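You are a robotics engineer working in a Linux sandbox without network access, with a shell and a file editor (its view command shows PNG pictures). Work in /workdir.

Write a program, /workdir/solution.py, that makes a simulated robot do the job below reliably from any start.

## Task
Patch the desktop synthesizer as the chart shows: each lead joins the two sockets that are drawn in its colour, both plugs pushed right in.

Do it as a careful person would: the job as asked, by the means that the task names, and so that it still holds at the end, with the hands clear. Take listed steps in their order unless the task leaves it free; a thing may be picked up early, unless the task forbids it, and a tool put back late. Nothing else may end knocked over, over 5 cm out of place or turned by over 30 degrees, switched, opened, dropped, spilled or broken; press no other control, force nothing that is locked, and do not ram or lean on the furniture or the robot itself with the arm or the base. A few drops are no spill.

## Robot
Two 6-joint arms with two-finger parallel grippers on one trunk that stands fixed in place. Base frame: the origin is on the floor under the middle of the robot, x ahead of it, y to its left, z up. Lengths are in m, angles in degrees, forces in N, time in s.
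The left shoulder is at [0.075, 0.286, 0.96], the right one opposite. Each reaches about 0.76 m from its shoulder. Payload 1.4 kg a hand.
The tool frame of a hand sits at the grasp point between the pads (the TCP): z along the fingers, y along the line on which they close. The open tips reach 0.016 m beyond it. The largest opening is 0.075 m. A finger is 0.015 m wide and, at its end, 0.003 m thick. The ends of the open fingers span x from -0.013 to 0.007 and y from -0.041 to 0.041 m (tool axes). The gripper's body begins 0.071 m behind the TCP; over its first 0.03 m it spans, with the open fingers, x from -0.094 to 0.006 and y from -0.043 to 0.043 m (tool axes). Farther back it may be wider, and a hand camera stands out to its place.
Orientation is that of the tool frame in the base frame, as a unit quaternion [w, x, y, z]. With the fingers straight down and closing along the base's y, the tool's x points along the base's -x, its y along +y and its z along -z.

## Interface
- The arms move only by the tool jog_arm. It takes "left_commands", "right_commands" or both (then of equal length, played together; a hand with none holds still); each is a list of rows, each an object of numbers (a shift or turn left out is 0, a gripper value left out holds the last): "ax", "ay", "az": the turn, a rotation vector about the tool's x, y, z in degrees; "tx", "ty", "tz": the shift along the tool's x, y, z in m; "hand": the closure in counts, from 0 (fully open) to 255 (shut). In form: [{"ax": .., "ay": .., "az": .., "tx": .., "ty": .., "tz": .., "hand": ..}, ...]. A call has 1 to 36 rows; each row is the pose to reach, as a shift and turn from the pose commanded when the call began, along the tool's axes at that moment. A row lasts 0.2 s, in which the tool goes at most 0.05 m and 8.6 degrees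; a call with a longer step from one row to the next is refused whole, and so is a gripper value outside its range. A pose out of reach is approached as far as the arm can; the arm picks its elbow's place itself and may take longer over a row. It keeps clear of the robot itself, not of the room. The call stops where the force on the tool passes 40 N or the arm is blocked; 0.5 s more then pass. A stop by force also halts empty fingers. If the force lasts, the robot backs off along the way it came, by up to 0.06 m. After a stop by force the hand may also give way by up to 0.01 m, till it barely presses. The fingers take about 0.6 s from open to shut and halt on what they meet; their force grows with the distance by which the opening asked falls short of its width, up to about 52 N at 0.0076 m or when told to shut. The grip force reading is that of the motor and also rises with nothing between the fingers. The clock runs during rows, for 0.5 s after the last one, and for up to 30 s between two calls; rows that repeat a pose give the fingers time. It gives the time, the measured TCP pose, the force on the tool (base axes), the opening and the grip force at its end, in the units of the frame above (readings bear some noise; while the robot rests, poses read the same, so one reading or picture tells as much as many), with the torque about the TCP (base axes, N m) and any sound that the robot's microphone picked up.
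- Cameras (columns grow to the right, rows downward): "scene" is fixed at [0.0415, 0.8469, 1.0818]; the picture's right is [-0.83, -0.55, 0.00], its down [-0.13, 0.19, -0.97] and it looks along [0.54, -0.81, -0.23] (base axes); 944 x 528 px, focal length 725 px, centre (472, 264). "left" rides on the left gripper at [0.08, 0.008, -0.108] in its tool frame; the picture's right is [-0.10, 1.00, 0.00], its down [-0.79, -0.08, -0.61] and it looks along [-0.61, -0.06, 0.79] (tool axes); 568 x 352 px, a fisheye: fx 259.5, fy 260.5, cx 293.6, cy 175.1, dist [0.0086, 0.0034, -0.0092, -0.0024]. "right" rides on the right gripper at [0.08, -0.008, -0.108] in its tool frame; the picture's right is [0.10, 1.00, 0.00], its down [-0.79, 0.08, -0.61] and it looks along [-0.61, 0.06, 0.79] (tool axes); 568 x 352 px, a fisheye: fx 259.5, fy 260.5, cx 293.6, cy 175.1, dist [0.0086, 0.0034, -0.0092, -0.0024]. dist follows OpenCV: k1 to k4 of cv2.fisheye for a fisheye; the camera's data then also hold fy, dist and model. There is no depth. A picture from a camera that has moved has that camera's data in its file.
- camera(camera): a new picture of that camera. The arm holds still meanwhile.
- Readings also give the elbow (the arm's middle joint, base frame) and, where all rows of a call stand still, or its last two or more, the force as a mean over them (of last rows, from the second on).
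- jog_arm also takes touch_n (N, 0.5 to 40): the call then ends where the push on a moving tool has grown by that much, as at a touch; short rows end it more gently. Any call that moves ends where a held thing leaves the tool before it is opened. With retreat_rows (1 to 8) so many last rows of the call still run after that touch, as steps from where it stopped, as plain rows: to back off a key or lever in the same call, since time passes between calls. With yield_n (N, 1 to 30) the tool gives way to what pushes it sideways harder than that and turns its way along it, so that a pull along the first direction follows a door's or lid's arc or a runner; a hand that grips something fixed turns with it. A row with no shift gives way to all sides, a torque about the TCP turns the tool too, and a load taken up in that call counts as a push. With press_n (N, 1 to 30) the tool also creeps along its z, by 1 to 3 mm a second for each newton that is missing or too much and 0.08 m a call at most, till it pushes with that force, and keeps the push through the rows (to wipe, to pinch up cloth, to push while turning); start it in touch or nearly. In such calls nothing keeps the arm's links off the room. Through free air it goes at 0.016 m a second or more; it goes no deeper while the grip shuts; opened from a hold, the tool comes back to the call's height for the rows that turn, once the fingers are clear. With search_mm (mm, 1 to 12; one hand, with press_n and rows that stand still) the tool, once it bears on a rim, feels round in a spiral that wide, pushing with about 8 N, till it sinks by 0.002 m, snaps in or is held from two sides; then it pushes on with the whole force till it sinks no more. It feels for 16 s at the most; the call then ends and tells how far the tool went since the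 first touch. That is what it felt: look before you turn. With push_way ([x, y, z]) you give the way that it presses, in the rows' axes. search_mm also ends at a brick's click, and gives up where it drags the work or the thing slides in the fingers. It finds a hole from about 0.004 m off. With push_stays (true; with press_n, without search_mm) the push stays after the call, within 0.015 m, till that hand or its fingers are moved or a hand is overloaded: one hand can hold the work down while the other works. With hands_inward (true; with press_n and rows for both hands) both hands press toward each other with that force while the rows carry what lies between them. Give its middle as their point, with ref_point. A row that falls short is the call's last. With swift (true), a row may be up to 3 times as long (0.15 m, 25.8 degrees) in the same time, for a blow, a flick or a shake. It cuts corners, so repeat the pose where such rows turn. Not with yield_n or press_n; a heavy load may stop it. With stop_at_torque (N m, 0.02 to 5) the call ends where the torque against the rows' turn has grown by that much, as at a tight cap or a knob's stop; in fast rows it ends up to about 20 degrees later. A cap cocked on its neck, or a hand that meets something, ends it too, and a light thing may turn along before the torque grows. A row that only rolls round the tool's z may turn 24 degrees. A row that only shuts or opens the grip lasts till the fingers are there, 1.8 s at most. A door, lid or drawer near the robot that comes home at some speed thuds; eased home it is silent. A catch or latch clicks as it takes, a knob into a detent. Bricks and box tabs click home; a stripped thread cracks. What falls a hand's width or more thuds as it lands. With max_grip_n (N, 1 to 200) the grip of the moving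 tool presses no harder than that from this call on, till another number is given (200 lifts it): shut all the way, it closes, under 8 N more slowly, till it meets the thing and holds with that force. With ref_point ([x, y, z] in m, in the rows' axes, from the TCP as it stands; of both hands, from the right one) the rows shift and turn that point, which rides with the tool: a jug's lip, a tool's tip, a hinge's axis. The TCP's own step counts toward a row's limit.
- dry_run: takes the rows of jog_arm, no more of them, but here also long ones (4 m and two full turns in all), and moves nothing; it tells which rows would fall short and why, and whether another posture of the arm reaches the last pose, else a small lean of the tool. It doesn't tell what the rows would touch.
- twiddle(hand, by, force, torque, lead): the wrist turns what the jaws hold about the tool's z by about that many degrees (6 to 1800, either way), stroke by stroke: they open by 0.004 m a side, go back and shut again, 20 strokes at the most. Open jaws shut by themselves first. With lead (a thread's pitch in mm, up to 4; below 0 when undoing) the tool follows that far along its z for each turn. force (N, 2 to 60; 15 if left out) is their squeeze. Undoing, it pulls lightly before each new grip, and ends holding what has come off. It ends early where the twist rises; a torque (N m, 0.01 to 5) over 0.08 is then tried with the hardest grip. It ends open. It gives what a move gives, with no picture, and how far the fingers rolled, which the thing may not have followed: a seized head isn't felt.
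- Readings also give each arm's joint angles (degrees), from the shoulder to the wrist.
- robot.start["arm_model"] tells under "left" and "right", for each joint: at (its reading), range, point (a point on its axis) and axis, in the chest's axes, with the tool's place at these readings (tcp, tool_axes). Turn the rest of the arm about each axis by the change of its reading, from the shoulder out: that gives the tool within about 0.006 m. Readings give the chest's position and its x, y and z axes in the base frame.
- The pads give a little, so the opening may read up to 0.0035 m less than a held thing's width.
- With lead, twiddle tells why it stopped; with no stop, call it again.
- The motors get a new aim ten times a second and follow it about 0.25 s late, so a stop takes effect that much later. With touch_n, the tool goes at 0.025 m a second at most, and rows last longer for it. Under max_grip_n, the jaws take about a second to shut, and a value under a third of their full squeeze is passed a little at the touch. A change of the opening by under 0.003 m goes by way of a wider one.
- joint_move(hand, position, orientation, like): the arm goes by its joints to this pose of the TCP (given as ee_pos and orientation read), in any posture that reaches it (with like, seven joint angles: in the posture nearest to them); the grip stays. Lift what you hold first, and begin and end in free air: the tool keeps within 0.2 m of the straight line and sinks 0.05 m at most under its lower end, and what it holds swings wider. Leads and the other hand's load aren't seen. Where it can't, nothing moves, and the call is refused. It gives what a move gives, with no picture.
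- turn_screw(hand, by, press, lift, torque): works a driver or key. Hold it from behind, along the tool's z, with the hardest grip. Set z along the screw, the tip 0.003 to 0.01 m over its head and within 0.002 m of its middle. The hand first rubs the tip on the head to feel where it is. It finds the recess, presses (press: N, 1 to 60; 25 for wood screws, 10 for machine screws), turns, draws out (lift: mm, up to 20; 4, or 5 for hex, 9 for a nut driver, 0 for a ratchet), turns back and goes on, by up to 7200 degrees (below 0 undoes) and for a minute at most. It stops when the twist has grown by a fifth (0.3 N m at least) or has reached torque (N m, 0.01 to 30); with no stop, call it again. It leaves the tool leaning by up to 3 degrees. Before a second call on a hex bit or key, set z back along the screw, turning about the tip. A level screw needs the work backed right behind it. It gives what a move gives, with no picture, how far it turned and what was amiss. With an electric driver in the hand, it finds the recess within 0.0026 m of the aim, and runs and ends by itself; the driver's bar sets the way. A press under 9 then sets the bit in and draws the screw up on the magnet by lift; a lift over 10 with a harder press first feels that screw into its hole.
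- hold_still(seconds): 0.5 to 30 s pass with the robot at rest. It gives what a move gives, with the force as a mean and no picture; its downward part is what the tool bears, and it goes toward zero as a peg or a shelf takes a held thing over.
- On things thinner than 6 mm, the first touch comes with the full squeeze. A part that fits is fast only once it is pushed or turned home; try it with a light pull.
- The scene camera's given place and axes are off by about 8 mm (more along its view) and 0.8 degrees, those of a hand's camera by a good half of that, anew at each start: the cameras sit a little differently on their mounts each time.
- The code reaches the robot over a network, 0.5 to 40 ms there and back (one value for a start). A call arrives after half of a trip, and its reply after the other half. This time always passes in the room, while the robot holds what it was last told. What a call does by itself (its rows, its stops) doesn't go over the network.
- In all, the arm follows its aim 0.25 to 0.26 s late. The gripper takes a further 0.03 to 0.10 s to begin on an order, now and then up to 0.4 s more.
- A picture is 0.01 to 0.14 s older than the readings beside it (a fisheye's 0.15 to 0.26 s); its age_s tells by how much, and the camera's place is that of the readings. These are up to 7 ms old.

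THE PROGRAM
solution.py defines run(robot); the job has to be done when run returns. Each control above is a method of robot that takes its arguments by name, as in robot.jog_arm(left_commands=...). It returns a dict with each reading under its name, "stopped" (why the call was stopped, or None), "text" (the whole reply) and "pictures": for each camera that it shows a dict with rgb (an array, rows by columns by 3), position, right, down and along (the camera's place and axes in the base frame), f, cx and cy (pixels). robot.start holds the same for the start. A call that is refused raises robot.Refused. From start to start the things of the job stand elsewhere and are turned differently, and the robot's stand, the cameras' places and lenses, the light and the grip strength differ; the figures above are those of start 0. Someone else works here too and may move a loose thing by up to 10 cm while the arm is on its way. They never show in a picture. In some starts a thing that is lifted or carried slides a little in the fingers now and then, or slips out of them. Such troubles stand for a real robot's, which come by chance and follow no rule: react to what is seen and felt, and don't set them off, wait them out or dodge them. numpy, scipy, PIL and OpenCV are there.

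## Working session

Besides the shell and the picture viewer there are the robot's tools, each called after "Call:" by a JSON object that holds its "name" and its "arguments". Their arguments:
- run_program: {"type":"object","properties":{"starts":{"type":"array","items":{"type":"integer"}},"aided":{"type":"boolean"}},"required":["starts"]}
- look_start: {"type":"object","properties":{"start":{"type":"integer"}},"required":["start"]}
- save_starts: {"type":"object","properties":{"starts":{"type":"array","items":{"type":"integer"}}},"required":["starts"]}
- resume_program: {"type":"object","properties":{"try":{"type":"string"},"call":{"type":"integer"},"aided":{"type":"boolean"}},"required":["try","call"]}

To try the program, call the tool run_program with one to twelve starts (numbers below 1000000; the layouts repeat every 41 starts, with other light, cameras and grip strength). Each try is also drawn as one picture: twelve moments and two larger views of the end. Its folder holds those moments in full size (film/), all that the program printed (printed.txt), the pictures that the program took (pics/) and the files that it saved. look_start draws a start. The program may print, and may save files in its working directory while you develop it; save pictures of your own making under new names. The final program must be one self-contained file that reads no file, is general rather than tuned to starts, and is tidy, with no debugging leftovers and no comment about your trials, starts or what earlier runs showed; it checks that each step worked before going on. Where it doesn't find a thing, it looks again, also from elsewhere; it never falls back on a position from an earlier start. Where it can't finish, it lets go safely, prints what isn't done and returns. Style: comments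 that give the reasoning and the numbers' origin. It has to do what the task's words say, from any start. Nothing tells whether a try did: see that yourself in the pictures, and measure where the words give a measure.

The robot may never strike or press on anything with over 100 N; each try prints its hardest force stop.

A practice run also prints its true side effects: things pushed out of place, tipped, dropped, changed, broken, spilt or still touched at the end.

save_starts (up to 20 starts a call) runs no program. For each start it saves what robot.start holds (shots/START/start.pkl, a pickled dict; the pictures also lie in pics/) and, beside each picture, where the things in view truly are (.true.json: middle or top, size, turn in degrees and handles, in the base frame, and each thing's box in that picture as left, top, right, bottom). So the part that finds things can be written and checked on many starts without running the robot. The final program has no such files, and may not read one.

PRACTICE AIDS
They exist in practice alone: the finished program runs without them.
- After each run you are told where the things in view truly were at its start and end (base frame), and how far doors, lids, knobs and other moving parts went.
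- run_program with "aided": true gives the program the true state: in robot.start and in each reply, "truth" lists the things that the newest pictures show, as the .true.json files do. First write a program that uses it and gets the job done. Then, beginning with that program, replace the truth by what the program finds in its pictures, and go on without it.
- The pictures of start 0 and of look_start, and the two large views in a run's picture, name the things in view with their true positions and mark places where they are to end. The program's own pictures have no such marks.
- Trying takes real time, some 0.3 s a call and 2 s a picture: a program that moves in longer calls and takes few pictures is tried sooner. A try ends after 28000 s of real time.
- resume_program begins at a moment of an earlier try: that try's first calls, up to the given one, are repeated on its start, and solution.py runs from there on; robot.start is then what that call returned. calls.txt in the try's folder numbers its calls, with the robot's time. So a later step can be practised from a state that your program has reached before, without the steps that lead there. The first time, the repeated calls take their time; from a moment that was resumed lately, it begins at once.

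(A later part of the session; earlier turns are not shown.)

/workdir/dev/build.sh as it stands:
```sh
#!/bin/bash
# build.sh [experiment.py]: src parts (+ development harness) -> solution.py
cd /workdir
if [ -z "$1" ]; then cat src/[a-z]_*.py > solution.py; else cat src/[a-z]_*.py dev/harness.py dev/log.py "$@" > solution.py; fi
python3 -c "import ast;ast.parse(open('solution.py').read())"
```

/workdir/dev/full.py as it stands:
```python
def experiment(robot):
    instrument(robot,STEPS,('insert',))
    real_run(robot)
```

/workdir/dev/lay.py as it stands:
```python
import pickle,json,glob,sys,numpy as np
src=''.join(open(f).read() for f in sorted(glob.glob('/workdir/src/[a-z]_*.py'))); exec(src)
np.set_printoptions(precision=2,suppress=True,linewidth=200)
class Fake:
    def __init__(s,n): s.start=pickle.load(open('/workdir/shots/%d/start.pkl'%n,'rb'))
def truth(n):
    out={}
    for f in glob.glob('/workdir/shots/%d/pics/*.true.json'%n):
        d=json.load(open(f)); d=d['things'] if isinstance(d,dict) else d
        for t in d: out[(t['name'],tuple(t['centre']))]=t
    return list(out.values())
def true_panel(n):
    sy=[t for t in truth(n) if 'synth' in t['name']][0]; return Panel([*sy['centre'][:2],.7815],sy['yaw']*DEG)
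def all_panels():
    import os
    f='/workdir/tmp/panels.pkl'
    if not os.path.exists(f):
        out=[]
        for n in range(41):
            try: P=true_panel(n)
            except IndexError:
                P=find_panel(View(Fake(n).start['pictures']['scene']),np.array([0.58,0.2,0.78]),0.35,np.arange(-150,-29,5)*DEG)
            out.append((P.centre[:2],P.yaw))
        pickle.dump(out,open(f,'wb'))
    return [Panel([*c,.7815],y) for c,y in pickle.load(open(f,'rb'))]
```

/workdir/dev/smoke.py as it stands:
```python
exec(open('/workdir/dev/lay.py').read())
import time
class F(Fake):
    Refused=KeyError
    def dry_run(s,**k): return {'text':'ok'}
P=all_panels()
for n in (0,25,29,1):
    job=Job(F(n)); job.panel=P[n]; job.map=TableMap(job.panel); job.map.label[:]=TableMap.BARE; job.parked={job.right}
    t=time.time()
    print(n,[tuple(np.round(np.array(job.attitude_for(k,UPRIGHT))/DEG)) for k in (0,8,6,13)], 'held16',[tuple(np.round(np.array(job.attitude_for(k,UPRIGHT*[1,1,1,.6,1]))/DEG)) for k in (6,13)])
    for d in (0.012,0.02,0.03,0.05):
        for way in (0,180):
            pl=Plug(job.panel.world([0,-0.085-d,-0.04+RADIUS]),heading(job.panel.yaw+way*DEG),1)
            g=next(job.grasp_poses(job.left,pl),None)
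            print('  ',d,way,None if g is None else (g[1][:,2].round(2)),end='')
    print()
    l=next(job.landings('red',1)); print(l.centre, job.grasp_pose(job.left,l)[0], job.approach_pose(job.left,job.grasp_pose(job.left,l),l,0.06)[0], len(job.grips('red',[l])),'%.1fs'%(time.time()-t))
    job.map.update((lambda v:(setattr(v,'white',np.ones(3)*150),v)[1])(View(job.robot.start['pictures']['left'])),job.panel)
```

```bash
cd /workdir; cat src/e_pin.py; cat dev/log.py | head -80
```

```text
# ---------------------------------------------------------------- a plug on its way into a socket

FINGERTIP = np.array([0.007, 0.0, 0.016])      # its corner on the camera's side, tool frame
PUSH = 20.0                                    # N; a plug that stands upright snaps in at less


def note(*words):
    print(*words)


class Pin:
    """The held plug's pin over socket k. Its tip's place is reckoned from the socket's mouth, in
    the panel's axes.

    Seen from the tip, the arm yields 5 to 9 mm for each newton. So a force is made by adding to
    the command what that force bends the joints; the hand then keeps its attitude."""

    def __init__(self, arm, panel, k, held):
        self.arm, self.panel, self.k = arm, panel, k
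        self.tip, self.axis, self.angles = held_tip(held), held_axis(held), held[3:]
        self.J = np.kron(np.eye(2), panel.R.T) @ arm.jacobian(self.tip)
        # The way from which each joint comes. Those of shoulder and wrist that swing the tip
        # sideways come from opposite sides, so that the run-up stays near the socket.
        self.way = np.where(self.shift(-UP) < 0, -1, 1)
        self.way[4] = -self.way[0] * np.sign(self.J[:3, 0] @ self.J[:3, 4])
        p, R = arm.pose()
        # The command that puts the tip on the socket's mouth.
        self.over = arm.reach(p - panel.R @ self.place(), R) + self.way * PLAY

    def shift(self, by, turned=(0, 0, 0)):
        return np.linalg.solve(self.J, np.r_[by, turned])

    def press(self, force, wobble=0.0, rows=2):
        """Additions to a command that press down with this force, circled by a sideways one."""
        circle = [heading(i * np.pi / 4) * min(1, i / 3, (rows - 1 - i) / 3) for i in range(rows)]
        return (wobble * np.array(circle) - UP * force) @ self.J[:3] / STIFFNESS

    def place(self):
        p, R = self.arm.pose()
        return self.panel.local(p + R @ self.tip) - SOCKETS[self.k]

    def held(self):
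        return np.r_[self.tip - TIP * self.axis, self.angles]

    def is_in(self):
        return self.place()[2] < -0.0025

    def may_be_in(self):
        """Whether the hand is still here, and the plug either in the socket or out of the fingers."""
        return np.linalg.norm(self.place()) < 0.04 and (self.is_in() or not self.arm.holds_plug())

    def look(self):
        self.view = self.arm.picture()
        self.view.on_panel = self.arm.register(self.view, self.panel)
        return self.view

    def where(self):
        self.look()
        if not self.arm.holds_plug():
            raise Trouble("the plug has left the fingers")
        return self.place()

    def hover(self, place, gain):
        """Brings the tip to a place just over the panel. The joints stick and slip by several
        millimetres, but after the same run-up they stop within 1 mm of the same place."""
        goal, lift, back = self.over + self.shift(place), self.shift(UP * 0.014), self.way * PLAY
        self.arm.play([self.arm.q + 1.5 * lift] * 2 + [goal + a * lift - b * back for a, b in (
            (1, 0), (1, 4), (1, 4), (1, 2), (1, 0), (0.66, 0), (0.33, 0), (0, 0), (0, 0))])
        at = self.where()
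        self.over = self.over + gain * self.shift(place - at)
        return at

    def land(self, height, wobble):
        start, down = self.arm.aim, self.shift(-UP * max(height, 0))
        forces = [self.press(0, 0, 1), self.press(2, 0, 1), self.press(4), self.press(5, wobble, 20 if wobble else 1)]
        self.arm.play([start + down / 2, *(start + down + np.vstack(forces))], pressing=True)
        return self.where()

    def measure(self):
        """The camera tells the way to the tip better than how far off it is; a touch on the flat
        between the rows of sockets tells that."""
        at = self.land(self.hover(np.array([0, 0.014 if self.k > 7 else -0.014, 0.008]), 1)[2], 0)
        if abs(at[2]) > 0.008:
            raise Trouble("the pin does not meet the panel where it should")
        p, R = self.arm.pose()
        sight = p + R @ self.tip - self.view.C
        sight = sight * at[2] / sight[2]
        self.tip, self.over = self.tip - sight @ R, self.over + self.shift(sight @ self.panel.R)
        note("      touch", (at * 1e3).round(1), "tip", (self.tip * 1e3).round(1))

    def find_hole(self):
        """Sets the tip down where the hole most likely is, until it drops in. With a wobble, the
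        socket's funnel takes it from 2.4 mm off; each miss rules that much out."""
        places = ground_grid(np.zeros(3), 0.012, 0.0005)
        chance = (1 + ((places[..., :2] / [0.002, 0.003]) ** 2).sum(-1)) ** -2
        for _ in range(12):
            goal = places.reshape(-1, 3)[cv2.GaussianBlur(chance, (0, 0), 3).argmax()]
            at = self.hover(goal + UP * 0.0035, 0.6)
            note("      hover", (at * 1e3).round(1), "goal", (goal * 1e3).round(1))
            if np.linalg.norm(flat(at - goal)) < 0.0022:
                at = self.land(at[2], 2)
                note("      landed", (at * 1e3).round(1))
                if self.is_in():
                    return
                chance *= np.where(np.linalg.norm(flat(places - at), axis=-1) < 0.0024, 0.1, 1)
        raise Trouble("the pin does not find socket %d" % self.k)

    def let_go(self, colour):
        """Lets the plug stand free in the socket; returns the gap under its rim, if that shows."""
        self.arm.play([self.arm.q] * 2, pressing=True)
        self.arm.grip(0.017)
        return rim_gap(self.look(), self.panel, self.k, colour)

    def regrip(self, higher):
        """Takes hold of it again, so much farther up."""
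        arm = self.arm
        p, R = arm.pose()
        if higher:
            arm.move((p + UP * higher, R), free=False)
        arm.grip(0, 30)
        self.tip = (p + R @ self.tip - arm.pose()[0]) @ arm.pose()[1]

    def push(self, force, attitude):
        """Turns the hand about the tip to this attitude and pushes; returns the tip's height."""
        arm = self.arm
        turned = turn_of(attitude @ arm.pose()[1].T) @ self.panel.R
        forces = np.vstack([self.press(7), self.press(10), self.press(13, 1, 8), self.press((13 + force) / 2),
                            self.press(force, 1.5, 12)])
        arm.play(arm.q + self.shift(-UP * max(PIN + self.place()[2], 0), turned) + forces, pressing=True)
        self.pushed = arm.force
        # Under load the links bend more than the readings tell, so it is eased for the look.
        arm.play([arm.q + self.press(2)[0]] * 3, pressing=True)
        return self.where()[2]

    def push_home(self, colour):
        """The pin drops in by half its length; the rest takes a push. A firm grip would cock the
        plug in the socket, so the hand begins with one that lets it turn upright.

        A cable that is caught under the plug's rim lifts it again by 2 mm once it is let go;
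        repeated and leaning pushes mostly squeeze it out. So the plug is home only if it has
        snapped in and then shows no gap. If the rim is hidden, a push must gain no more than the
        1.5 mm by which the pads creep. Returns whether it has snapped in, and whether it is home."""
        arm, upright, before = self.arm, self.arm.pose()[1], np.inf
        arm.grip(0, 14)
        for i, lean in enumerate((0, 0, 0, 7, 0, 0, -7, 0)):
            height = self.push(PUSH if i else 15, upright @ turn([0, -lean * DEG, 0]))
            snapped = arm.heard.rfind("snap") > arm.heard.rfind("pop")
            fingers = height + (arm.pose()[1] @ (FINGERTIP - self.tip))[2]
            note("      pushed", i, lean, snapped, self.pushed)
            note("      depth", (self.place() * 1e3).round(1), "fingers %.1f" % (fingers * 1e3))
            down = snapped and lean == 0
            if down or fingers < 0.003:
                gap = self.let_go(colour)
                note("      gap", None if gap is None else round(gap * 1e3, 1))
                if down and i and (before - 0.0015 < height < 0.0012 - PIN if gap is None else gap < 0.001):
                    return True, True
                self.regrip(0.009 * (fingers < 0.003))
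            else:
                arm.grip(0, 30)
            before = height if down else np.inf
        return snapped, False

    def draw_out(self):
        """Pulls harder by small steps, for the soft arm leaps up as the plug comes free."""
        arm, rest, low = self.arm, self.arm.q.copy(), self.place()[2]
        arm.grip(0)
        for force in range(6, 31, 3):
            if self.place()[2] > max(low + 0.004, -0.004):
                break
            arm.play(rest + self.press(-force, 0.7, 8), pressing=True)
            note("      draw", force, "%.1f" % (self.place()[2] * 1e3))
        else:
            raise Trouble("the plug does not come out of socket %d" % self.k)
        arm.play([arm.q + self.shift(UP * 0.015)] * 3)
import base64, zlib
def freeze(o):
    if isinstance(o,TableMap): return ('OBJ','TableMap',{'label':o.label.astype(np.uint8),'z':float(o.points[0,0,2])})
    if isinstance(o,(Job,Arm,Panel,Plug,Pin)): return ('OBJ',type(o).__name__,{k:freeze(v) for k,v in o.__dict__.items() if k not in ('robot','arm') and not isinstance(v,View)})
    if isinstance(o,dict): return {k:freeze(v) for k,v in o.items()}
    if isinstance(o,list): return [freeze(v) for v in o if not (isinstance(v,tuple) and v and isinstance(v[0],Arm))]
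    if isinstance(o,set): return ('SET',[a.name if isinstance(a,Arm) else a for a in o])
    return o
def thaw(o,robot):
    if isinstance(o,tuple) and o and isinstance(o[0],str) and o[0]=='OBJ':
        if o[1]=='TableMap':
            m=TableMap(Panel([0,0,o[2]['z']+CASE_HEIGHT],0)); m.label=o[2]['label'].astype(int); return m
        c=globals()[o[1]]; x=c.__new__(c); x.__dict__={k:thaw(v,robot) for k,v in o[2].items()}
        if c in (Job,Arm): x.robot=robot
        if c is Job:
            x.parked={getattr(x,n) for n in x.parked}
            if 'pins' in x.__dict__:
                x.visited=set(x.pins); x.pin=None; x.landed=[]; x.missed=[]
            if x.pin: x.pin.arm=x.left
        return x
    if isinstance(o,tuple) and o and isinstance(o[0],str) and o[0]=='SET': return set(o[1])
    if isinstance(o,dict): return {k:thaw(v,robot) for k,v in o.items()}
    if isinstance(o,list): return [thaw(v,robot) for v in o]
    return o
LOG=[]; CK={}; INFO={}; STACK=[]
def cnt(v):
    if not hasattr(v,'counts'): return '-'
    (a,b),h=v.counts; return '%d/%d %d/%d h%d%s'%(*a,*b,h,'' if getattr(v,'on_panel',True) else ' OFF')
MOVES=[]
def instrument(robot,steps,scene=()):
    count={'left':0,'right':0}
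    def near_truth(job,arm):
        if not robot.truth: return None
        sy=things(robot,'synth')
        if sy: INFO['TP']=Panel([*sy[0]['centre'][:2],.7815],sy[0]['yaw']*DEG)
        if 'TP' not in INFO: return None
        p,R=arm.pose(); best=None
        for t in things(robot,'patch plug'):
            c=job.panel.world(INFO['TP'].local(np.array(t['centre']))); d=(c-p)@R
            if best is None or np.linalg.norm(d)<np.linalg.norm(best[0]): best=(d,t,c)
        return best if best and np.linalg.norm(best[0])<.1 else None
    pic=Arm.picture
    def picture(arm):
        v=pic(arm); count[arm.name]+=1; v.tag=(arm.name,count[arm.name]); return v
    Arm.picture=picture
    play=Arm.play
    def play2(arm,path,opening=None,**o):
        q0,a0=arm.q.copy(),arm.aim.copy(); r=play(arm,path,opening,**o)
        MOVES.append(dict(n=robot.n,arm=arm.name,q0=q0,a0=a0,path=np.array(path),q=arm.q.copy(),o=list(o),where=list(STACK),force=arm.force)); return r
    Arm.play=play2
    def show(x):
        if isinstance(x,Arm): return x.name
        if isinstance(x,float): return '%.2f'%x
        if isinstance(x,tuple): return '%d/%d'%(round(x[0]/DEG),round(x[1]/DEG)) if len(x)==2 and isinstance(x[0],float) else ''
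        if isinstance(x,np.ndarray) and len(x)==5: return ''
        if isinstance(x,Plug): return '%s/%d'%(x.centre[:2].round(3),azimuth(x.axis)/DEG)
        return str(x.round(3) if isinstance(x,np.ndarray) else x)
    def logview(self,arm,r):
        INFO['job']=None; t=near_truth(self,arm); s=''; lean=np.arcsin(-arm.pose()[1][2,0])/DEG
        if t: s='%s %s tilt %d lean %.0f z %.0f'%(t[1]['name'][:3],(t[0]*1e3).round(1),t[1]['tilt'],lean,t[1]['centre'][2]*1e3)
        print('#%d      %s%d %s'%(robot.n,r.tag[0][0],r.tag[1],cnt(r)),s,'@'+STACK[-1][:3] if STACK else '')
        LOG.append(dict(tag=r.tag,n=robot.n,where=list(STACK),R=r.R,C=r.C,hand=r.hand,white=r.white,opening=arm.opening,panel=(self.panel.centre,self.panel.yaw),truth=robot.truth,near=t,lean=lean,seated=dict(getattr(self,'seated',{}))))
    wh=Pin.where
    def wh2(self):
        r=wh(self); logview(self,self.arm,self.view); return r
    Pin.where=wh2
    def wrapm(name):
        f=getattr(Job,name)
        def g(self,*a,**k):
            if name!='look':
                print('#%d %s%s'%(robot.n,' '*len(STACK),name),*[show(x) for x in a if (isinstance(x,tuple) or not isinstance(x,(list,View)) and not hasattr(x,'send') and not callable(x) and np.ndim(x)<2)])
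                CK.setdefault(robot.n,zlib.compress(pickle.dumps((freeze(self),freeze(INFO)))))
            STACK.append(name)
            try: r=f(self,*a,**k)
            except Trouble as e: print('#%d !! %s: %s'%(robot.n,name,e)); raise
            finally: STACK.pop()
            if name=='look': logview(self,a[0],r)
            if name in scene: robot.camera(camera='scene')
            return r
        setattr(Job,name,g)
```

```bash
cd /workdir; dev/build.sh dev/full.py; python3 dev/names.py | grep -v "unused local"; python3 dev/smoke.py | tail -3
```

```text
never used: []
1 [(np.float64(0.0), np.float64(0.0)), (np.float64(0.0), np.float64(0.0)), (np.float64(0.0), np.float64(0.0)), (np.float64(0.0), np.float64(0.0))] held16 [(np.float64(0.0), np.float64(0.0)), (np.float64(0.0), np.float64(0.0))]
   0.012 0 None   0.012 180 None   0.02 0 None   0.02 180 [ 0.35  0.14 -0.93]   0.03 0 [ 0.24 -0.05 -0.97]   0.03 180 [ 0.14  0.21 -0.97]   0.05 0 [ 0.05 -0.13 -0.99]   0.05 180 [-0.05  0.13 -0.99]
[0.25 0.53 0.75] [0.26 0.53 0.76] [0.26 0.53 0.82] 4 0.1s
```

Call:
{"name": "run_program", "arguments": {"starts": [45,47,48,51,63,71], "aided": true}}

```text
start 45: the program ran to its end; ended at 1147 s after 843 calls; force stops 0; side effects: none; picture: runs/062_start45/film.png
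truly, at the start (base frame, m): red patch lead middle [0.564, -0.066, 0.743]; red patch plug middle [0.387, -0.076, 0.745], turned -82.0 degrees; red patch plug middle [0.742, -0.055, 0.745], turned 98.0 degrees; blue patch lead middle [0.595, -0.186, 0.743]; blue patch plug middle [0.417, -0.185, 0.745], turned -85.0 degrees; blue patch plug middle [0.773, -0.185, 0.745], turned 94.0 degrees; green patch lead middle [0.586, -0.114, 0.743]; green patch plug middle [0.409, -0.137, 0.745], turned -78.0 degrees; green patch plug middle [0.762, -0.091, 0.745], turned 101.0 degrees; yellow patch lead middle [0.586, -0.227, 0.743]; yellow patch plug middle [0.408, -0.23, 0.745], turned -85.0 degrees; yellow patch plug middle [0.764, -0.225, 0.745], turned 95.0 degrees; purple patch lead middle [0.595, -0.263, 0.743]; purple patch plug middle [0.417, -0.26, 0.745], turned -86.0 degrees; purple patch plug middle [0.773, -0.267, 0.745], turned 93.0 degrees; desktop synthesizer middle [0.558, 0.303, 0.767], turned -101.0 degrees
truly, at the end (base frame, m): red patch lead middle [0.569, 0.351, 0.814]; red patch plug middle [0.582, 0.393, 0.794], turned -6.0 degrees; red patch plug middle [0.52, 0.367, 0.794], turned 80.0 degrees; blue patch lead middle [0.55, 0.193, 0.814]; blue patch plug middle [0.548, 0.211, 0.794], turned -89.0 degrees; blue patch plug middle [0.5, 0.258, 0.794], turned 77.0 degrees; green patch lead middle [0.569, 0.277, 0.843]; green patch plug middle [0.562, 0.284, 0.794], turned -99.0 degrees; green patch plug middle [0.513, 0.33, 0.794], turned 72.0 degrees; yellow patch lead middle [0.565, 0.212, 0.83]; yellow patch plug middle [0.493, 0.221, 0.794], turned -11.0 degrees; yellow patch plug middle [0.555, 0.247, 0.794], turned 33.0 degrees; purple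 patch lead middle [0.61, 0.428, 0.819]; purple patch plug middle [0.589, 0.429, 0.794], turned -11.0 degrees; purple patch plug middle [0.534, 0.439, 0.794], turned -140.0 degrees; desktop synthesizer middle [0.557, 0.303, 0.767], turned -101.0 degrees

start 47: the program ran to its end; ended at 1092 s after 851 calls; force stops 0; side effects: none; picture: runs/062_start47/film.png
truly, at the start (base frame, m): red patch lead middle [0.414, 0.017, 0.743]; red patch plug middle [0.237, -0.007, 0.745], turned -78.0 degrees; red patch plug middle [0.59, 0.041, 0.745], turned 102.0 degrees; blue patch lead middle [0.445, -0.085, 0.743]; blue patch plug middle [0.267, -0.085, 0.745], turned -85.0 degrees; blue patch plug middle [0.623, -0.085, 0.745], turned 94.0 degrees; green patch lead middle [0.445, -0.11, 0.743]; green patch plug middle [0.267, -0.11, 0.745], turned -84.0 degrees; green patch plug middle [0.623, -0.11, 0.745], turned 94.0 degrees; yellow patch lead middle [0.445, -0.135, 0.743]; yellow patch plug middle [0.267, -0.135, 0.745], turned -84.0 degrees; yellow patch plug middle [0.623, -0.135, 0.745], turned 95.0 degrees; purple patch lead middle [0.428, -0.163, 0.743]; purple patch plug middle [0.25, -0.164, 0.745], turned -85.0 degrees; purple patch plug middle [0.606, -0.163, 0.745], turned 95.0 degrees; desktop synthesizer middle [0.423, 0.37, 0.767], turned -81.0 degrees
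truly, at the end (base frame, m): red patch lead middle [0.434, 0.464, 0.83]; red patch plug middle [0.416, 0.463, 0.794], turned 28.0 degrees; red patch plug middle [0.367, 0.417, 0.794], turned -72.0 degrees; blue patch lead middle [0.459, 0.302, 0.818]; blue patch plug middle [0.446, 0.28, 0.794], turned 8.0 degrees; blue patch plug middle [0.384, 0.308, 0.794], turned 95.0 degrees; green patch lead middle [0.445, 0.344, 0.837]; green patch plug middle [0.434, 0.353, 0.794], turned 8.0 degrees; green patch plug middle [0.372, 0.381, 0.794], turned 95.0 degrees; yellow patch lead middle [0.464, 0.305, 0.833]; yellow patch plug middle [0.39, 0.271, 0.794], turned 72.0 degrees; yellow patch plug middle [0.44, 0.317, 0.794], turned 53.0 degrees; purple patch lead middle [0.413, 0.462, 0.818]; purple patch plug middle [0.41, 0.499, 0.794], turned -35.0 degrees; purple patch plug middle [0.355, 0.49, 0.794], turned 83.0 degrees; desktop synthesizer middle [0.423, 0.37, 0.767], turned -81.0 degrees

start 48: the program ran to its end; ended at 1278 s after 925 calls; force stops 0; side effects: none; picture: runs/062_start48/film.png
truly, at the start (base frame, m): red patch lead middle [0.521, -0.132, 0.743]; red patch plug middle [0.343, -0.128, 0.745], turned -86.0 degrees; red patch plug middle [0.699, -0.135, 0.745], turned 93.0 degrees; blue patch lead middle [0.545, -0.185, 0.743]; blue patch plug middle [0.367, -0.185, 0.745], turned -85.0 degrees; blue patch plug middle [0.723, -0.185, 0.745], turned 94.0 degrees; green patch lead middle [0.545, -0.21, 0.743]; green patch plug middle [0.367, -0.21, 0.745], turned -84.0 degrees; green patch plug middle [0.723, -0.21, 0.745], turned 94.0 degrees; yellow patch lead middle [0.545, -0.235, 0.743]; yellow patch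 plug middle [0.367, -0.235, 0.745], turned -84.0 degrees; yellow patch plug middle [0.723, -0.235, 0.745], turned 95.0 degrees; purple patch lead middle [0.545, -0.26, 0.743]; purple patch plug middle [0.367, -0.26, 0.745], turned -84.0 degrees; purple patch plug middle [0.723, -0.26, 0.745], turned 95.0 degrees; desktop synthesizer middle [0.569, 0.305, 0.767], turned -72.0 degrees
truly, at the end (base frame, m): red patch lead middle [0.56, 0.356, 0.817]; red patch plug middle [0.548, 0.396, 0.794], turned 22.0 degrees; red patch plug middle [0.506, 0.343, 0.794], turned 109.0 degrees; blue patch lead middle [0.613, 0.216, 0.816]; blue patch plug middle [0.604, 0.22, 0.794], turned 18.0 degrees; blue patch plug middle [0.54, 0.238, 0.794], turned 150.0 degrees; green patch lead middle [0.591, 0.281, 0.834]; green patch plug middle [0.582, 0.29, 0.794], turned -71.0 degrees; green patch plug middle [0.517, 0.308, 0.794], turned 104.0 degrees; yellow patch lead middle [0.614, 0.246, 0.848]; yellow patch plug middle [0.551, 0.202, 0.794], turned -71.0 degrees; yellow patch plug middle [0.593, 0.255, 0.794], turned 107.0 degrees; purple patch lead middle [0.548, 0.396, 0.819]; purple patch plug middle [0.537, 0.431, 0.794], turned -67.0 degrees; purple patch plug middle [0.483, 0.414, 0.794], turned 154.0 degrees; desktop synthesizer middle [0.569, 0.305, 0.767], turned -72.0 degrees

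start 51: the program ran to its end; ended at 1001 s after 762 calls; force stops 0; side effects: none; picture: runs/062_start51/film.png
truly, at the start (base frame, m): red patch lead middle [0.416, 0.007, 0.744]; red patch plug middle [0.244, -0.031, 0.745], turned -84.0 degrees; red patch plug middle [0.589, 0.049, 0.745], turned 104.0 degrees; blue patch lead middle [0.438, -0.058, 0.743]; blue patch plug middle [0.261, -0.076, 0.745], turned -80.0 degrees; blue patch plug middle [0.615, -0.04, 0.745], turned 100.0 degrees; green patch lead middle [0.421, 0.021, 0.743]; green patch plug middle [0.245, 0.028, 0.745], turned -80.0 degrees; green patch plug middle [0.598, 0.007, 0.745], turned 95.0 degrees; yellow patch lead middle [0.433, -0.118, 0.743]; yellow patch plug middle [0.255, -0.107, 0.745], turned -89.0 degrees; yellow patch plug middle [0.611, -0.129, 0.745], turned 91.0 degrees; purple patch lead middle [0.415, -0.164, 0.743]; purple patch plug middle [0.237, -0.167, 0.745], turned -85.0 degrees; purple patch plug middle [0.593, -0.162, 0.745], turned 95.0 degrees; desktop synthesizer middle [0.442, 0.421, 0.767], turned -85.0 degrees
truly, at the end (base frame, m): red patch lead middle [0.447, 0.472, 0.814]; red patch plug middle [0.442, 0.514, 0.794], turned 8.0 degrees; red patch plug middle [0.389, 0.472, 0.794], turned 116.0 degrees; blue patch lead middle [0.478, 0.345, 0.809]; blue patch plug middle [0.459, 0.33, 0.794], turned 6.0 degrees; blue patch plug middle [0.4, 0.362, 0.794], turned 46.0 degrees; green patch lead middle [0.457, 0.395, 0.84]; green patch plug middle [0.452, 0.404, 0.794], turned 4.0 degrees; green patch plug middle [0.393, 0.435, 0.794], turned 69.0 degrees; yellow patch lead middle [0.48, 0.354, 0.829]; yellow patch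 plug middle [0.403, 0.325, 0.794], turned 43.0 degrees; yellow patch plug middle [0.455, 0.367, 0.794], turned 92.0 degrees; purple patch lead middle [0.461, 0.545, 0.832]; purple patch plug middle [0.438, 0.551, 0.794], turned -40.0 degrees; purple patch plug middle [0.382, 0.546, 0.794], turned -77.0 degrees; desktop synthesizer middle [0.442, 0.421, 0.767], turned -85.0 degrees

start 63: the program ran to its end; ended at 1085 s after 809 calls; force stops 0; side effects: none; picture: runs/062_start63/film.png
truly, at the start (base frame, m): red patch lead middle [0.469, -0.009, 0.743]; red patch plug middle [0.292, 0.006, 0.745], turned -90.0 degrees; red patch plug middle [0.647, -0.023, 0.745], turned 90.0 degrees; blue patch lead middle [0.495, -0.085, 0.743]; blue patch plug middle [0.317, -0.085, 0.745], turned -85.0 degrees; blue patch plug middle [0.673, -0.085, 0.745], turned 94.0 degrees; green patch lead middle [0.495, -0.11, 0.743]; green patch plug middle [0.317, -0.11, 0.745], turned -84.0 degrees; green patch plug middle [0.673, -0.11, 0.745], turned 94.0 degrees; yellow patch lead middle [0.495, -0.135, 0.743]; yellow patch plug middle [0.317, -0.135, 0.745], turned -84.0 degrees; yellow patch plug middle [0.673, -0.135, 0.745], turned 95.0 degrees; purple patch lead middle [0.495, -0.16, 0.743]; purple patch plug middle [0.317, -0.16, 0.745], turned -84.0 degrees; purple patch plug middle [0.673, -0.16, 0.745], turned 95.0 degrees
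truly, at the end (base frame, m): red patch lead middle [0.481, 0.46, 0.815]; red patch plug middle [0.488, 0.503, 0.794], turned 4.0 degrees; red patch plug middle [0.432, 0.467, 0.794], turned 90.0 degrees; blue patch lead middle [0.507, 0.332, 0.809]; blue patch plug middle [0.487, 0.319, 0.794], turned 1.0 degrees; blue patch plug middle [0.431, 0.356, 0.794], turned 43.0 degrees; green patch lead middle [0.492, 0.387, 0.827]; green patch plug middle [0.488, 0.393, 0.794], turned -2.0 degrees; green patch plug middle [0.432, 0.43, 0.794], turned 130.0 degrees; yellow patch lead middle [0.512, 0.336, 0.829]; yellow patch plug middle [0.431, 0.319, 0.794], turned -76.0 degrees; yellow patch plug middle [0.487, 0.355, 0.794], turned 175.0 degrees; purple patch lead middle [0.511, 0.535, 0.824]; purple patch plug middle [0.489, 0.54, 0.794], turned -48.0 degrees; purple patch plug middle [0.433, 0.541, 0.794], turned -86.0 degrees; desktop synthesizer middle [0.48, 0.411, 0.767], turned -90.0 degrees

start 71: the program ran to its end; ended at 1126 s after 845 calls; force stops 0; side effects: none; picture: runs/062_start71/film.png
truly, at the start (base frame, m): red patch lead middle [0.532, -0.035, 0.743]; red patch plug middle [0.354, -0.037, 0.745], turned -84.0 degrees; red patch plug middle [0.71, -0.032, 0.745], turned 95.0 degrees; blue patch lead middle [0.545, -0.085, 0.743]; blue patch plug middle [0.367, -0.085, 0.745], turned -85.0 degrees; blue patch plug middle [0.723, -0.085, 0.745], turned 94.0 degrees; green patch lead middle [0.545, -0.11, 0.743]; green patch plug middle [0.367, -0.11, 0.745], turned -84.0 degrees; green patch plug middle [0.723, -0.11, 0.745], turned 94.0 degrees; yellow patch lead middle [0.545, -0.135, 0.743]; yellow patch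 plug middle [0.367, -0.135, 0.745], turned -84.0 degrees; yellow patch plug middle [0.723, -0.135, 0.745], turned 95.0 degrees; purple patch lead middle [0.545, -0.16, 0.743]; purple patch plug middle [0.367, -0.16, 0.745], turned -84.0 degrees; purple patch plug middle [0.723, -0.16, 0.745], turned 95.0 degrees; desktop synthesizer middle [0.522, 0.39, 0.767], turned -72.0 degrees
truly, at the end (base frame, m): red patch lead middle [0.51, 0.437, 0.814]; red patch plug middle [0.5, 0.481, 0.794], turned 21.0 degrees; red patch plug middle [0.459, 0.428, 0.794], turned 110.0 degrees; blue patch lead middle [0.57, 0.3, 0.812]; blue patch plug middle [0.559, 0.305, 0.794], turned 17.0 degrees; blue patch plug middle [0.494, 0.323, 0.794], turned 105.0 degrees; green patch lead middle [0.541, 0.372, 0.842]; green patch plug middle [0.535, 0.376, 0.794], turned -27.0 degrees; green patch plug middle [0.47, 0.393, 0.794], turned 148.0 degrees; yellow patch lead middle [0.528, 0.313, 0.812]; yellow patch plug middle [0.505, 0.288, 0.794], turned 105.0 degrees; yellow patch plug middle [0.547, 0.34, 0.794], turned 150.0 degrees; purple patch lead middle [0.51, 0.529, 0.827]; purple patch plug middle [0.489, 0.516, 0.794], turned 17.0 degrees; purple patch plug middle [0.435, 0.499, 0.794], turned -66.0 degrees; desktop synthesizer middle [0.522, 0.391, 0.767], turned -72.0 degrees
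```

```bash
cd /workdir; for s in 45 47 48 51 63 71; do echo "== $s"; grep -E "!!|gaps|moved|Done|Not done|Stopped|draw |fetch|unplug|grip_standing|OFF" runs/062_start$s/printed.txt | cut -c1-140 | awk '/gaps/{g=g" | "$0; next} {print} END{gsub(/ +/," ",g); print g}' | head -40; done
```

```text
== 45
Done: all five leads are patched as the chart shows.
 | gaps 1 [0.2] | gaps 10 [-0. -0.2 -0. -0.1 -0.2] | gaps 0 [ 0.6 0.4 0.5 0.2 -0.1] | gaps 8 [ 0.4 0.1 0.2 -0.1] | gaps 4 [0.8 0.8 0.5 0.3] | gaps 11 [-0.2 -0. ] | gaps 6 [ 0.9 -0. 1.1 0.9 0.5] | gaps 13 [0.3 0.3 0.3 0.3] | gaps 14 [ 0.1 0.2 -0.2 -0. ] | gaps 5 [ 0.4 0.3 -0. 0.4 0. ]
== 47
#101      l25 3/13 2/15 h0 OFF  @ove
#542 !! insert: the plug has left the fingers
#542 !! plug_in: the plug has left the fingers
#546  grip_standing blue 6
#695 !! tip_up: the left hand does not hold the yellow plug
#695 !! plug_in: the left hand does not hold the yellow plug
Done: all five leads are patched as the chart shows.
 | gaps 1 [0.8 0.3 0.2] | gaps 10 [ 0.3 -0.2 0.2 -0. ] | gaps 0 [-0.2 0.8 0.4 0.1] | gaps 8 [0.1] | gaps 4 [0.5 0.9 0.8 0.5] | gaps 11 [0.1] | gaps 6 [0.1 0.6 0.4 0.9] | gaps 13 [ 0.2 0.5 -0. 0.1] | gaps 14 [-0. 0.4 -0.3 -0. ] | gaps 5 [ 0.3 -0.2 0.7 0.5 0.3]
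== 48
#607 !! tip_up: the left arm was stopped: stopped in row 7 (left hand): the held thing left the tool; the commanded pose is now the measured
#607 !! plug_in: the left arm was stopped: stopped in row 7 (left hand): the held thing left the tool; the commanded pose is now the measure
#857  grip_standing red 1
#885  grip_standing green 11
Done: all five leads are patched as the chart shows.
 | gaps 1 [0.8 7.9] | gaps 10 [0.4 0.4 0.3 0.2] | gaps 0 [0.7 0.5 0.4 0.6] | gaps 8 [0.5 0.3] | gaps 4 [1. 0.6 0.8 0.5] | gaps 11 [9.5] | gaps 6 [-0.2 0.2 0.2 0.3 0.1] | gaps 13 [0.9 0.7 0.5 0. 0.6] | gaps 14 [ 0.1 -0. 0.2 -0.4 0.5] | gaps 5 [0.6 0.6 0.2 0.6] | gaps 10 [0.4 0.2 0.2 0.2] | gaps 0 [0.8 0.3 0.4 0.8] | gaps 8 [0.4] | gaps 4 [0.3 0. 0.5 0.2 0.5] | gaps 6 [ 0.3 -0. 0.7 0.8 0.2] | gaps 13 [ 0.8 0.3 0.5 -0.1 0.6] | gaps 14 [ 0.1 0.1 0.3 -0.4 0.2] | gaps 5 [0.6 0.8 0.6 0.2] | gaps 1 [0.5 0.3 8.1] | gaps 11 []
== 51
Done: all five leads are patched as the chart shows.
 | gaps 1 [0.3 0.3 0. ] | gaps 10 [ 0.1 -0.3 -0.3 -0.1 -0.2] | gaps 0 [0.2 0.1 0.3 0. 0.7] | gaps 8 [0.4] | gaps 4 [0.5 0.6 0.4] | gaps 11 [] | gaps 6 [ 0.2 -0.4 0.9 0.4 0.5] | gaps 13 [0.5 0.7 0.8 0.6] | gaps 14 [0.2 0.4 0.1 0.1] | gaps 5 [-0.1 -1. 0.2 0. 0.1]
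== 63
#689 !! insert: the plug has left the fingers
#689 !! plug_in: the plug has left the fingers
#693  grip_standing yellow 14
Done: all five leads are patched as the chart shows.
 | gaps 1 [0.9] | gaps 10 [0.7 0.1 0.4 0.2 0.2] | gaps 0 [0.5 0.2 0.4 0.4 0.5] | gaps 8 [0.8 0.2 0.5 0. ] | gaps 4 [0.2 0.9 0.6 0.5] | gaps 11 [0.4 0.2] | gaps 6 [ 0.4 -0.6 0.3 1.1 0.4] | gaps 13 [1.2 1.2 0.7] | gaps 14 [0.6 0.6 0.2 0.3] | gaps 5 [0.4 0.1 0.3]
== 71
#661 !! pick: the yellow plug cannot be gripped as it lies
#661 !! plug_in: the yellow plug cannot be gripped as it lies
Done: all five leads are patched as the chart shows.
 | gaps 1 [0.3 0.1 0.5 0.3 0.4] | gaps 10 [0.5 0.1 0.4 0.1] | gaps 0 [0.2 0.4 0. 0.3 0.8] | gaps 8 [0.4] | gaps 4 [0.6 0.6 0.5 0.4] | gaps 11 [] | gaps 6 [0.5 0.3] | gaps 13 [0.5 0. 0.5 0.1 0.5] | gaps 14 [0.2] | gaps 5 [0.3 0.1 0.4 0.3 0. ]
```

View /workdir/runs/062_start48/film.png

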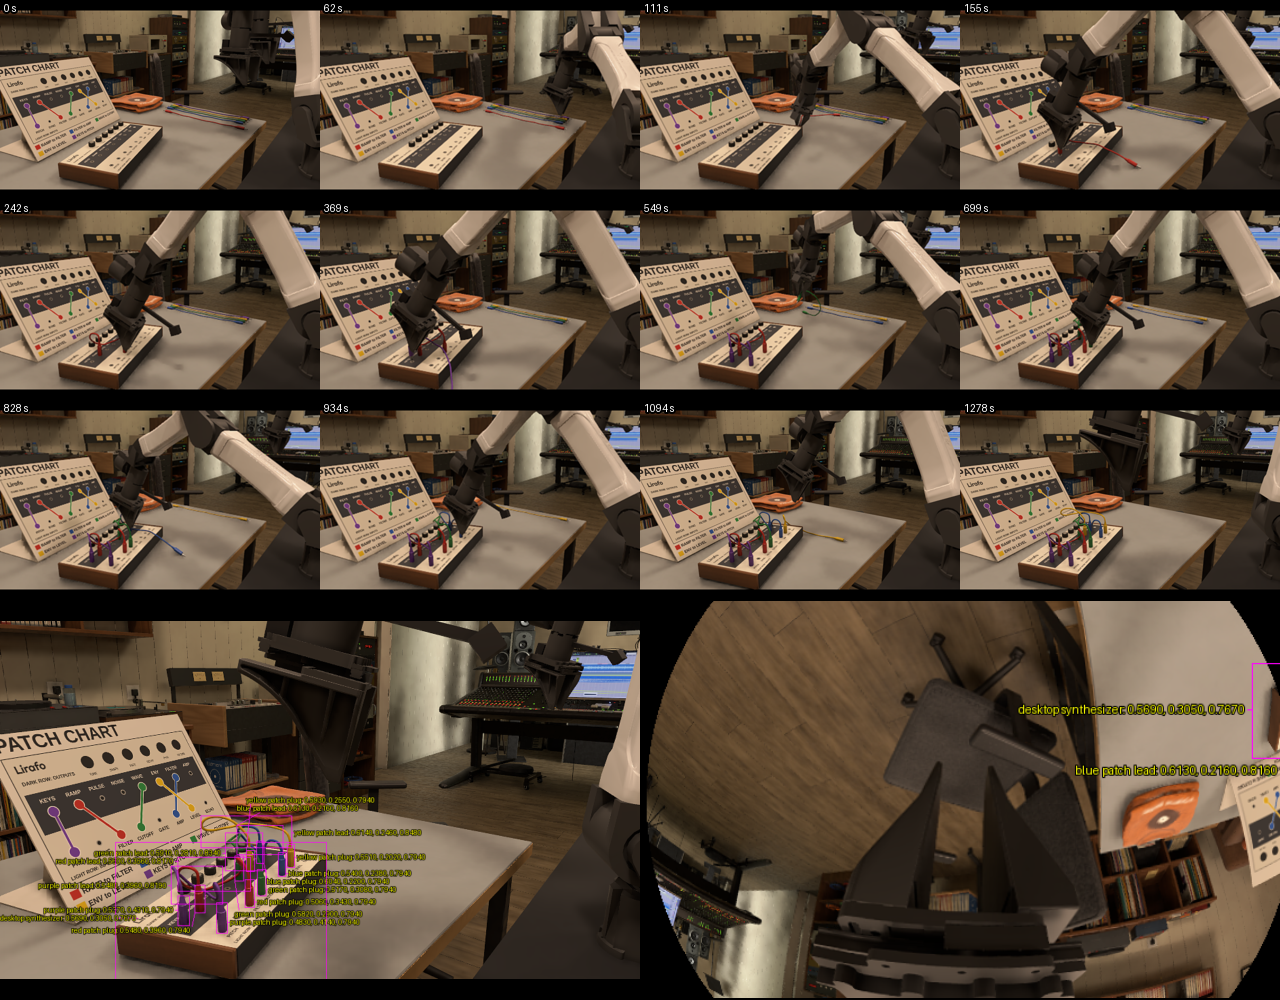

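```bash
cd /workdir; f=runs/062_start47/printed.txt; n=$(grep -n "#542 !! insert" $f | cut -d: -f1); sed -n "$((n-22)),$((n+16))p" $f | cut -c1-150; echo ......; f=runs/062_start63/printed.txt; n=$(grep -n "#689 !! insert" $f | cut -d: -f1); sed -n "$((n-16)),$((n+16))p" $f | cut -c1-150
```

```text
#497      l129 18/18 1/1 h0 blu [ 9.   1.2 15.1] tilt 82 lean 22 z 821 @tip
#499      l130 18/18 4/4 h1 blu [ 8.8  2.1 15.1] tilt 82 lean 22 z 776 @tip
#509      l131 18/18 6/6 h0 blu [-3.5  1.7 25.3] tilt 26 lean 12 z 788 @tip
#511      l132 18/18 4/4 h0 blu [-3.5  1.9 25. ] tilt 16 lean 22 z 815 @tip
      held [-1.3 -0.6 21.3] [34.5 -3.7] score 0.47
#512  lay left blue 0.25 0.08 
#518  insert blue 6  0/0
#520      l133 19/21 50/54 h5 blu [-3.9 -0.4 24.5] tilt 6 lean 35 z 863 @ins
#522      l134 18/21 50/54 h5 blu [-3.8 -1.  23.9] tilt 6 lean 34 z 839 @ins
      held [-1.2 -0.3 21.7] [35.9 -1.8] score 0.66
#525      l135 21/25 49/57 h9 blu [-3.  -0.9 24.2] tilt 4 lean 36 z 816 @ins
#527      l136 17/26 47/56 h9 blu [-3.9 -0.8 23.9] tilt 4 lean 36 z 808 @ins
      touch [ -0.6 -14.1   0.3] tip [13.8 -1.1 43.2]
#529      l137 20/23 47/54 h8 blu [-3.9 -0.9 24. ] tilt 5 lean 35 z 811 @ins
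      hover [0.6 0.2 3.1] goal [0. 0. 0.]
#531      l138 15/23 45/54 h8 blu [-4.  -0.5 24.8] tilt 2 lean 36 z 803 @ins
      landed [-0.2 -1.1 -4.3]
   |#533 heard: snap
#535      l139 10/23 44/52 h8 blu [-4.7 -0.2 24.3] tilt 2 lean 36 z 794 @ins
      pushed 0 0 True [ 2.  0. 12.]
      depth [ -0.2  -3.2 -14.1] fingers 11.9
      gap 0.3
#542 !! insert: the plug has left the fingers
#542 !! plug_in: the plug has left the fingers
#542 put_down left blue
#545      l142 23/31 53/60 h8  @put
#546 plug_in blue
#546  grip_standing blue 6
#549      l143 20/29 56/60 h6  @gri
#551      l144 16/25 48/57 h9 blu [ 3.4  0.4 63.2] tilt 1 lean 27 z 794 @gri
#553      l145 12/22 43/51 h7 blu [-1.6 -0.7 34.8] tilt 1 lean 27 z 794 @gri
#555      l146 12/19 40/47 h7 blu [-5.2 -0.5 21.9] tilt 1 lean 27 z 794 @gri
#557      l147 11/20 41/48 h7 blu [-4.6 -0.3 21.8] tilt 1 lean 27 z 794 @gri
#561      l148 11/20 41/48 h7 blu [-4.9 -0.2 21.9] tilt 0 lean 27 z 794 @plu
      pushed 0 0 True [ 2.3 -0.6 12.9]
      depth [ -0.3  -0.3 -14.1] fingers 12.0
      gap 0.4
#568      l150 11/20 41/48 h7 blu [-4.9 -0.2 22. ] tilt 0 lean 27 z 794 @plu
      pushed 1 0 True [ 0.4  0.3 16.5]
......
#665      l179 18/18 5/5 h0 yel [-1.  -1.6 23.8] tilt 11 lean 22 z 815 @tip
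      held [-1.  -0.8 23.4] [31.9 -1.7] score 0.36
#666  lay left yellow 0.25 0.08 
#672  insert yellow 14  0/0
#674      l180 25/34 69/77 h6 yel [-1.1 -0.4 22.2] tilt 2 lean 32 z 865 @ins
#676      l181 22/33 69/76 h7 yel [-0.7 -0.1 22.8] tilt 1 lean 32 z 842 @ins
      held [-1.4 -0.9 24.2] [34.8 -1.5] score 0.47
#679      l182 23/32 61/71 h7 yel [-0.5  0.1 21.8] tilt 1 lean 35 z 818 @ins
#681      l183 24/31 56/69 h6 yel [-0.7 -0.9 22.5] tilt 1 lean 34 z 808 @ins
      touch [-0.6 14.4 -1. ] tip [14.2 -1.5 43.7]
#683      l184 22/32 56/69 h5 yel [ 0.3 -0.8 22.1] tilt 1 lean 35 z 812 @ins
      hover [ 0.5 -0.1  4.3] goal [0. 0. 0.]
#685      l185 23/30 53/63 h4 yel [ 0.3  0.1 22.2] tilt 1 lean 35 z 803 @ins
      landed [ 0.3 -0.2 -4.7]
   |#687 heard: snap
   |#687 stopped in row 8 (left hand): the held thing left the tool; the commanded pose is now the measured one
#689 !! insert: the plug has left the fingers
#689 !! plug_in: the plug has left the fingers
#689 put_down left yellow
#692      l187 32/35 73/80 h6  @put
#693 plug_in yellow
#693  grip_standing yellow 14
#696      l188 32/36 71/80 h6  @gri
#698      l189 25/30 59/69 h6 yel [ 0.2 -0.4 60.8] tilt 1 lean 26 z 794 @gri
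#700      l190 16/23 50/60 h5 yel [-4.3 -0.8 34.2] tilt 1 lean 27 z 794 @gri
#702      l191 13/21 45/56 h3 yel [-4.5  0.2 21.4] tilt 1 lean 27 z 794 @gri
#704      l192 18/23 46/57 h5 yel [-2.8  0.4 20.7] tilt 1 lean 27 z 794 @gri
#708      l193 15/23 45/55 h5 yel [-3.1  0.  20.3] tilt 0 lean 27 z 794 @plu
      pushed 0 0 True [ 1.6  0.5 13.1]
      depth [ -0.5  -0.1 -14.5] fingers 11.3
      gap 0.2
#715      l195 15/23 45/55 h5 yel [-3.   0.1 20.1] tilt 0 lean 27 z 794 @plu
      pushed 1 0 True [ 1.   0.7 17.7]
```

```bash
cd /workdir; f=runs/062_start47/printed.txt; n=$(grep -n "#695 !! tip_up" $f | cut -d: -f1); sed -n "$((n-14)),$((n+16))p" $f | cut -c1-150; echo ......; f=runs/062_start48/printed.txt; n=$(grep -n "#607 !! tip_up" $f | cut -d: -f1); sed -n "$((n-14)),$((n+16))p" $f | cut -c1-150
```

```text
#654      r10 - yel [ 2.   9.  22.4] tilt 90 lean -8 z 745 @pic
#658  lay_down right yellow 1 -0.00
#658   lay right yellow 0.34 0.05 
#668  pick left yellow [0.33  0.045]/180 1
#671      l173 - yel [-1.9 12.9 75. ] tilt 90 lean -8 z 746 @pic
#674      l174 - yel [ 0.1 -1.5 39.5] tilt 90 lean -8 z 746 @pic
#677      l175 - yel [ 6.2 -4.1 20.4] tilt 90 lean -8 z 746 @pic
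#682      l176 - yel [ 8.8 -2.2 15.5] tilt 90 lean -8 z 783 @plu
      held [13.2  0.1  9.4] [84.6 -0.4] score 0.42
#682  tip_up yellow 1
   tilt 0
#685      l177 18/18 1/1 h0 yel [10.9  1.4 12.6] tilt 62 lean 22 z 823 @tip
#687      l178 18/18 1/4 h1 yel [13.   1.  13.3] tilt 62 lean 22 z 775 @tip
   |#692 stopped in row 4 (left hand): the held thing left the tool; the commanded pose is now the measured one
#695 !! tip_up: the left hand does not hold the yellow plug
#695 !! plug_in: the left hand does not hold the yellow plug
#695 put_down left yellow
#698 plug_in yellow
#698  overview left [0.404 0.16  0.83 ]
#700      l179 11/11 41/42 h6  @ove
#701  pick left yellow [0.387 0.179]/82 1
#704      l180 18/18 6/6 h1 yel [-6.8  4.2 70.9] tilt 73 lean -16 z 749 @pic
#707      l181 16/16 7/7 h0 yel [-1.8  2.6 31.8] tilt 73 lean -9 z 749 @pic
#710      l182 14/14 1/4 h0 yel [ 3.1  0.  21.2] tilt 73 lean -16 z 749 @pic
#715      l183 14/14 1/4 h0 yel [ 9.5  0.9 12.4] tilt 71 lean -7 z 789 @plu
      held [10.   0.3  6.7] [65.8  1.3] score 0.50
#715  tip_up yellow 1
   tilt 0
#717      l184 18/18 2/2 h0 yel [ 8.   1.4 10.3] tilt 44 lean 21 z 824 @tip
#719      l185 18/18 4/4 h1 yel [ 8.5  1.4 10.4] tilt 43 lean 22 z 780 @tip
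#729      l186 18/18 6/6 h0 yel [ 0.3  1.8 17.6] tilt 11 lean 12 z 795 @tip
......
      gap 0.2
#588      l145 29/32 55/60 h7  @ins
#589 plug_in blue
#589  overview left [0.421 0.222 0.752]
#591      l146 17/18 27/29 h3  @ove
#592  pick left blue [0.425 0.197]/177 1
#595      l147 - blu [-2.6  0.4 67.7] tilt 71 lean -9 z 750 @pic
#598      l148 - blu [ 1.2 -0.1 35.7] tilt 71 lean -7 z 750 @pic
#601      l149 - blu [ 4.7 -1.6 17.4] tilt 71 lean -8 z 750 @pic
#606      l150 - blu [ 9.8 -2.4  8.3] tilt 71 lean -8 z 790 @plu
      held [13.1  0.   8. ] [59.4  0.9] score 0.47
#606  tip_up blue 1.00
   tilt 20
   |#607 stopped in row 7 (left hand): the held thing left the tool; the commanded pose is now the measured one
#607 !! tip_up: the left arm was stopped: stopped in row 7 (left hand): the held thing left the tool; the commanded pose is now the measured one
#607 !! plug_in: the left arm was stopped: stopped in row 7 (left hand): the held thing left the tool; the commanded pose is now the measured one
#607 put_down left blue
#608  lay_down left blue 1 0.03
#615 plug_in blue
#615  overview left [0.457 0.113 0.752]
#617      l151 0/1 47/51 h7  @ove
#618  pick left blue [0.415 0.194]/-179 1
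#621      l152 - blu [-4.   0.1 69.3] tilt 73 lean -8 z 749 @pic
#624      l153 - blu [ 0.9  0.3 35.5] tilt 73 lean -8 z 749 @pic
#627      l154 - blu [ 3.5  0.4 17.3] tilt 73 lean -8 z 749 @pic
#632      l155 - blu [ 7.3 -0.3  9.2] tilt 73 lean -8 z 788 @plu
      held [11.   0.1  8.1] [68.8  0.9] score 0.43
#632  tip_up blue 1.00
   tilt 20
#634      l156 18/18 1/1 h0 blu [10.   0.2  9.2] tilt 45 lean 23 z 828 @tip
#636      l157 18/18 7/7 h2 blu [10.4  0.3  9.3] tilt 45 lean 23 z 782 @tip
```

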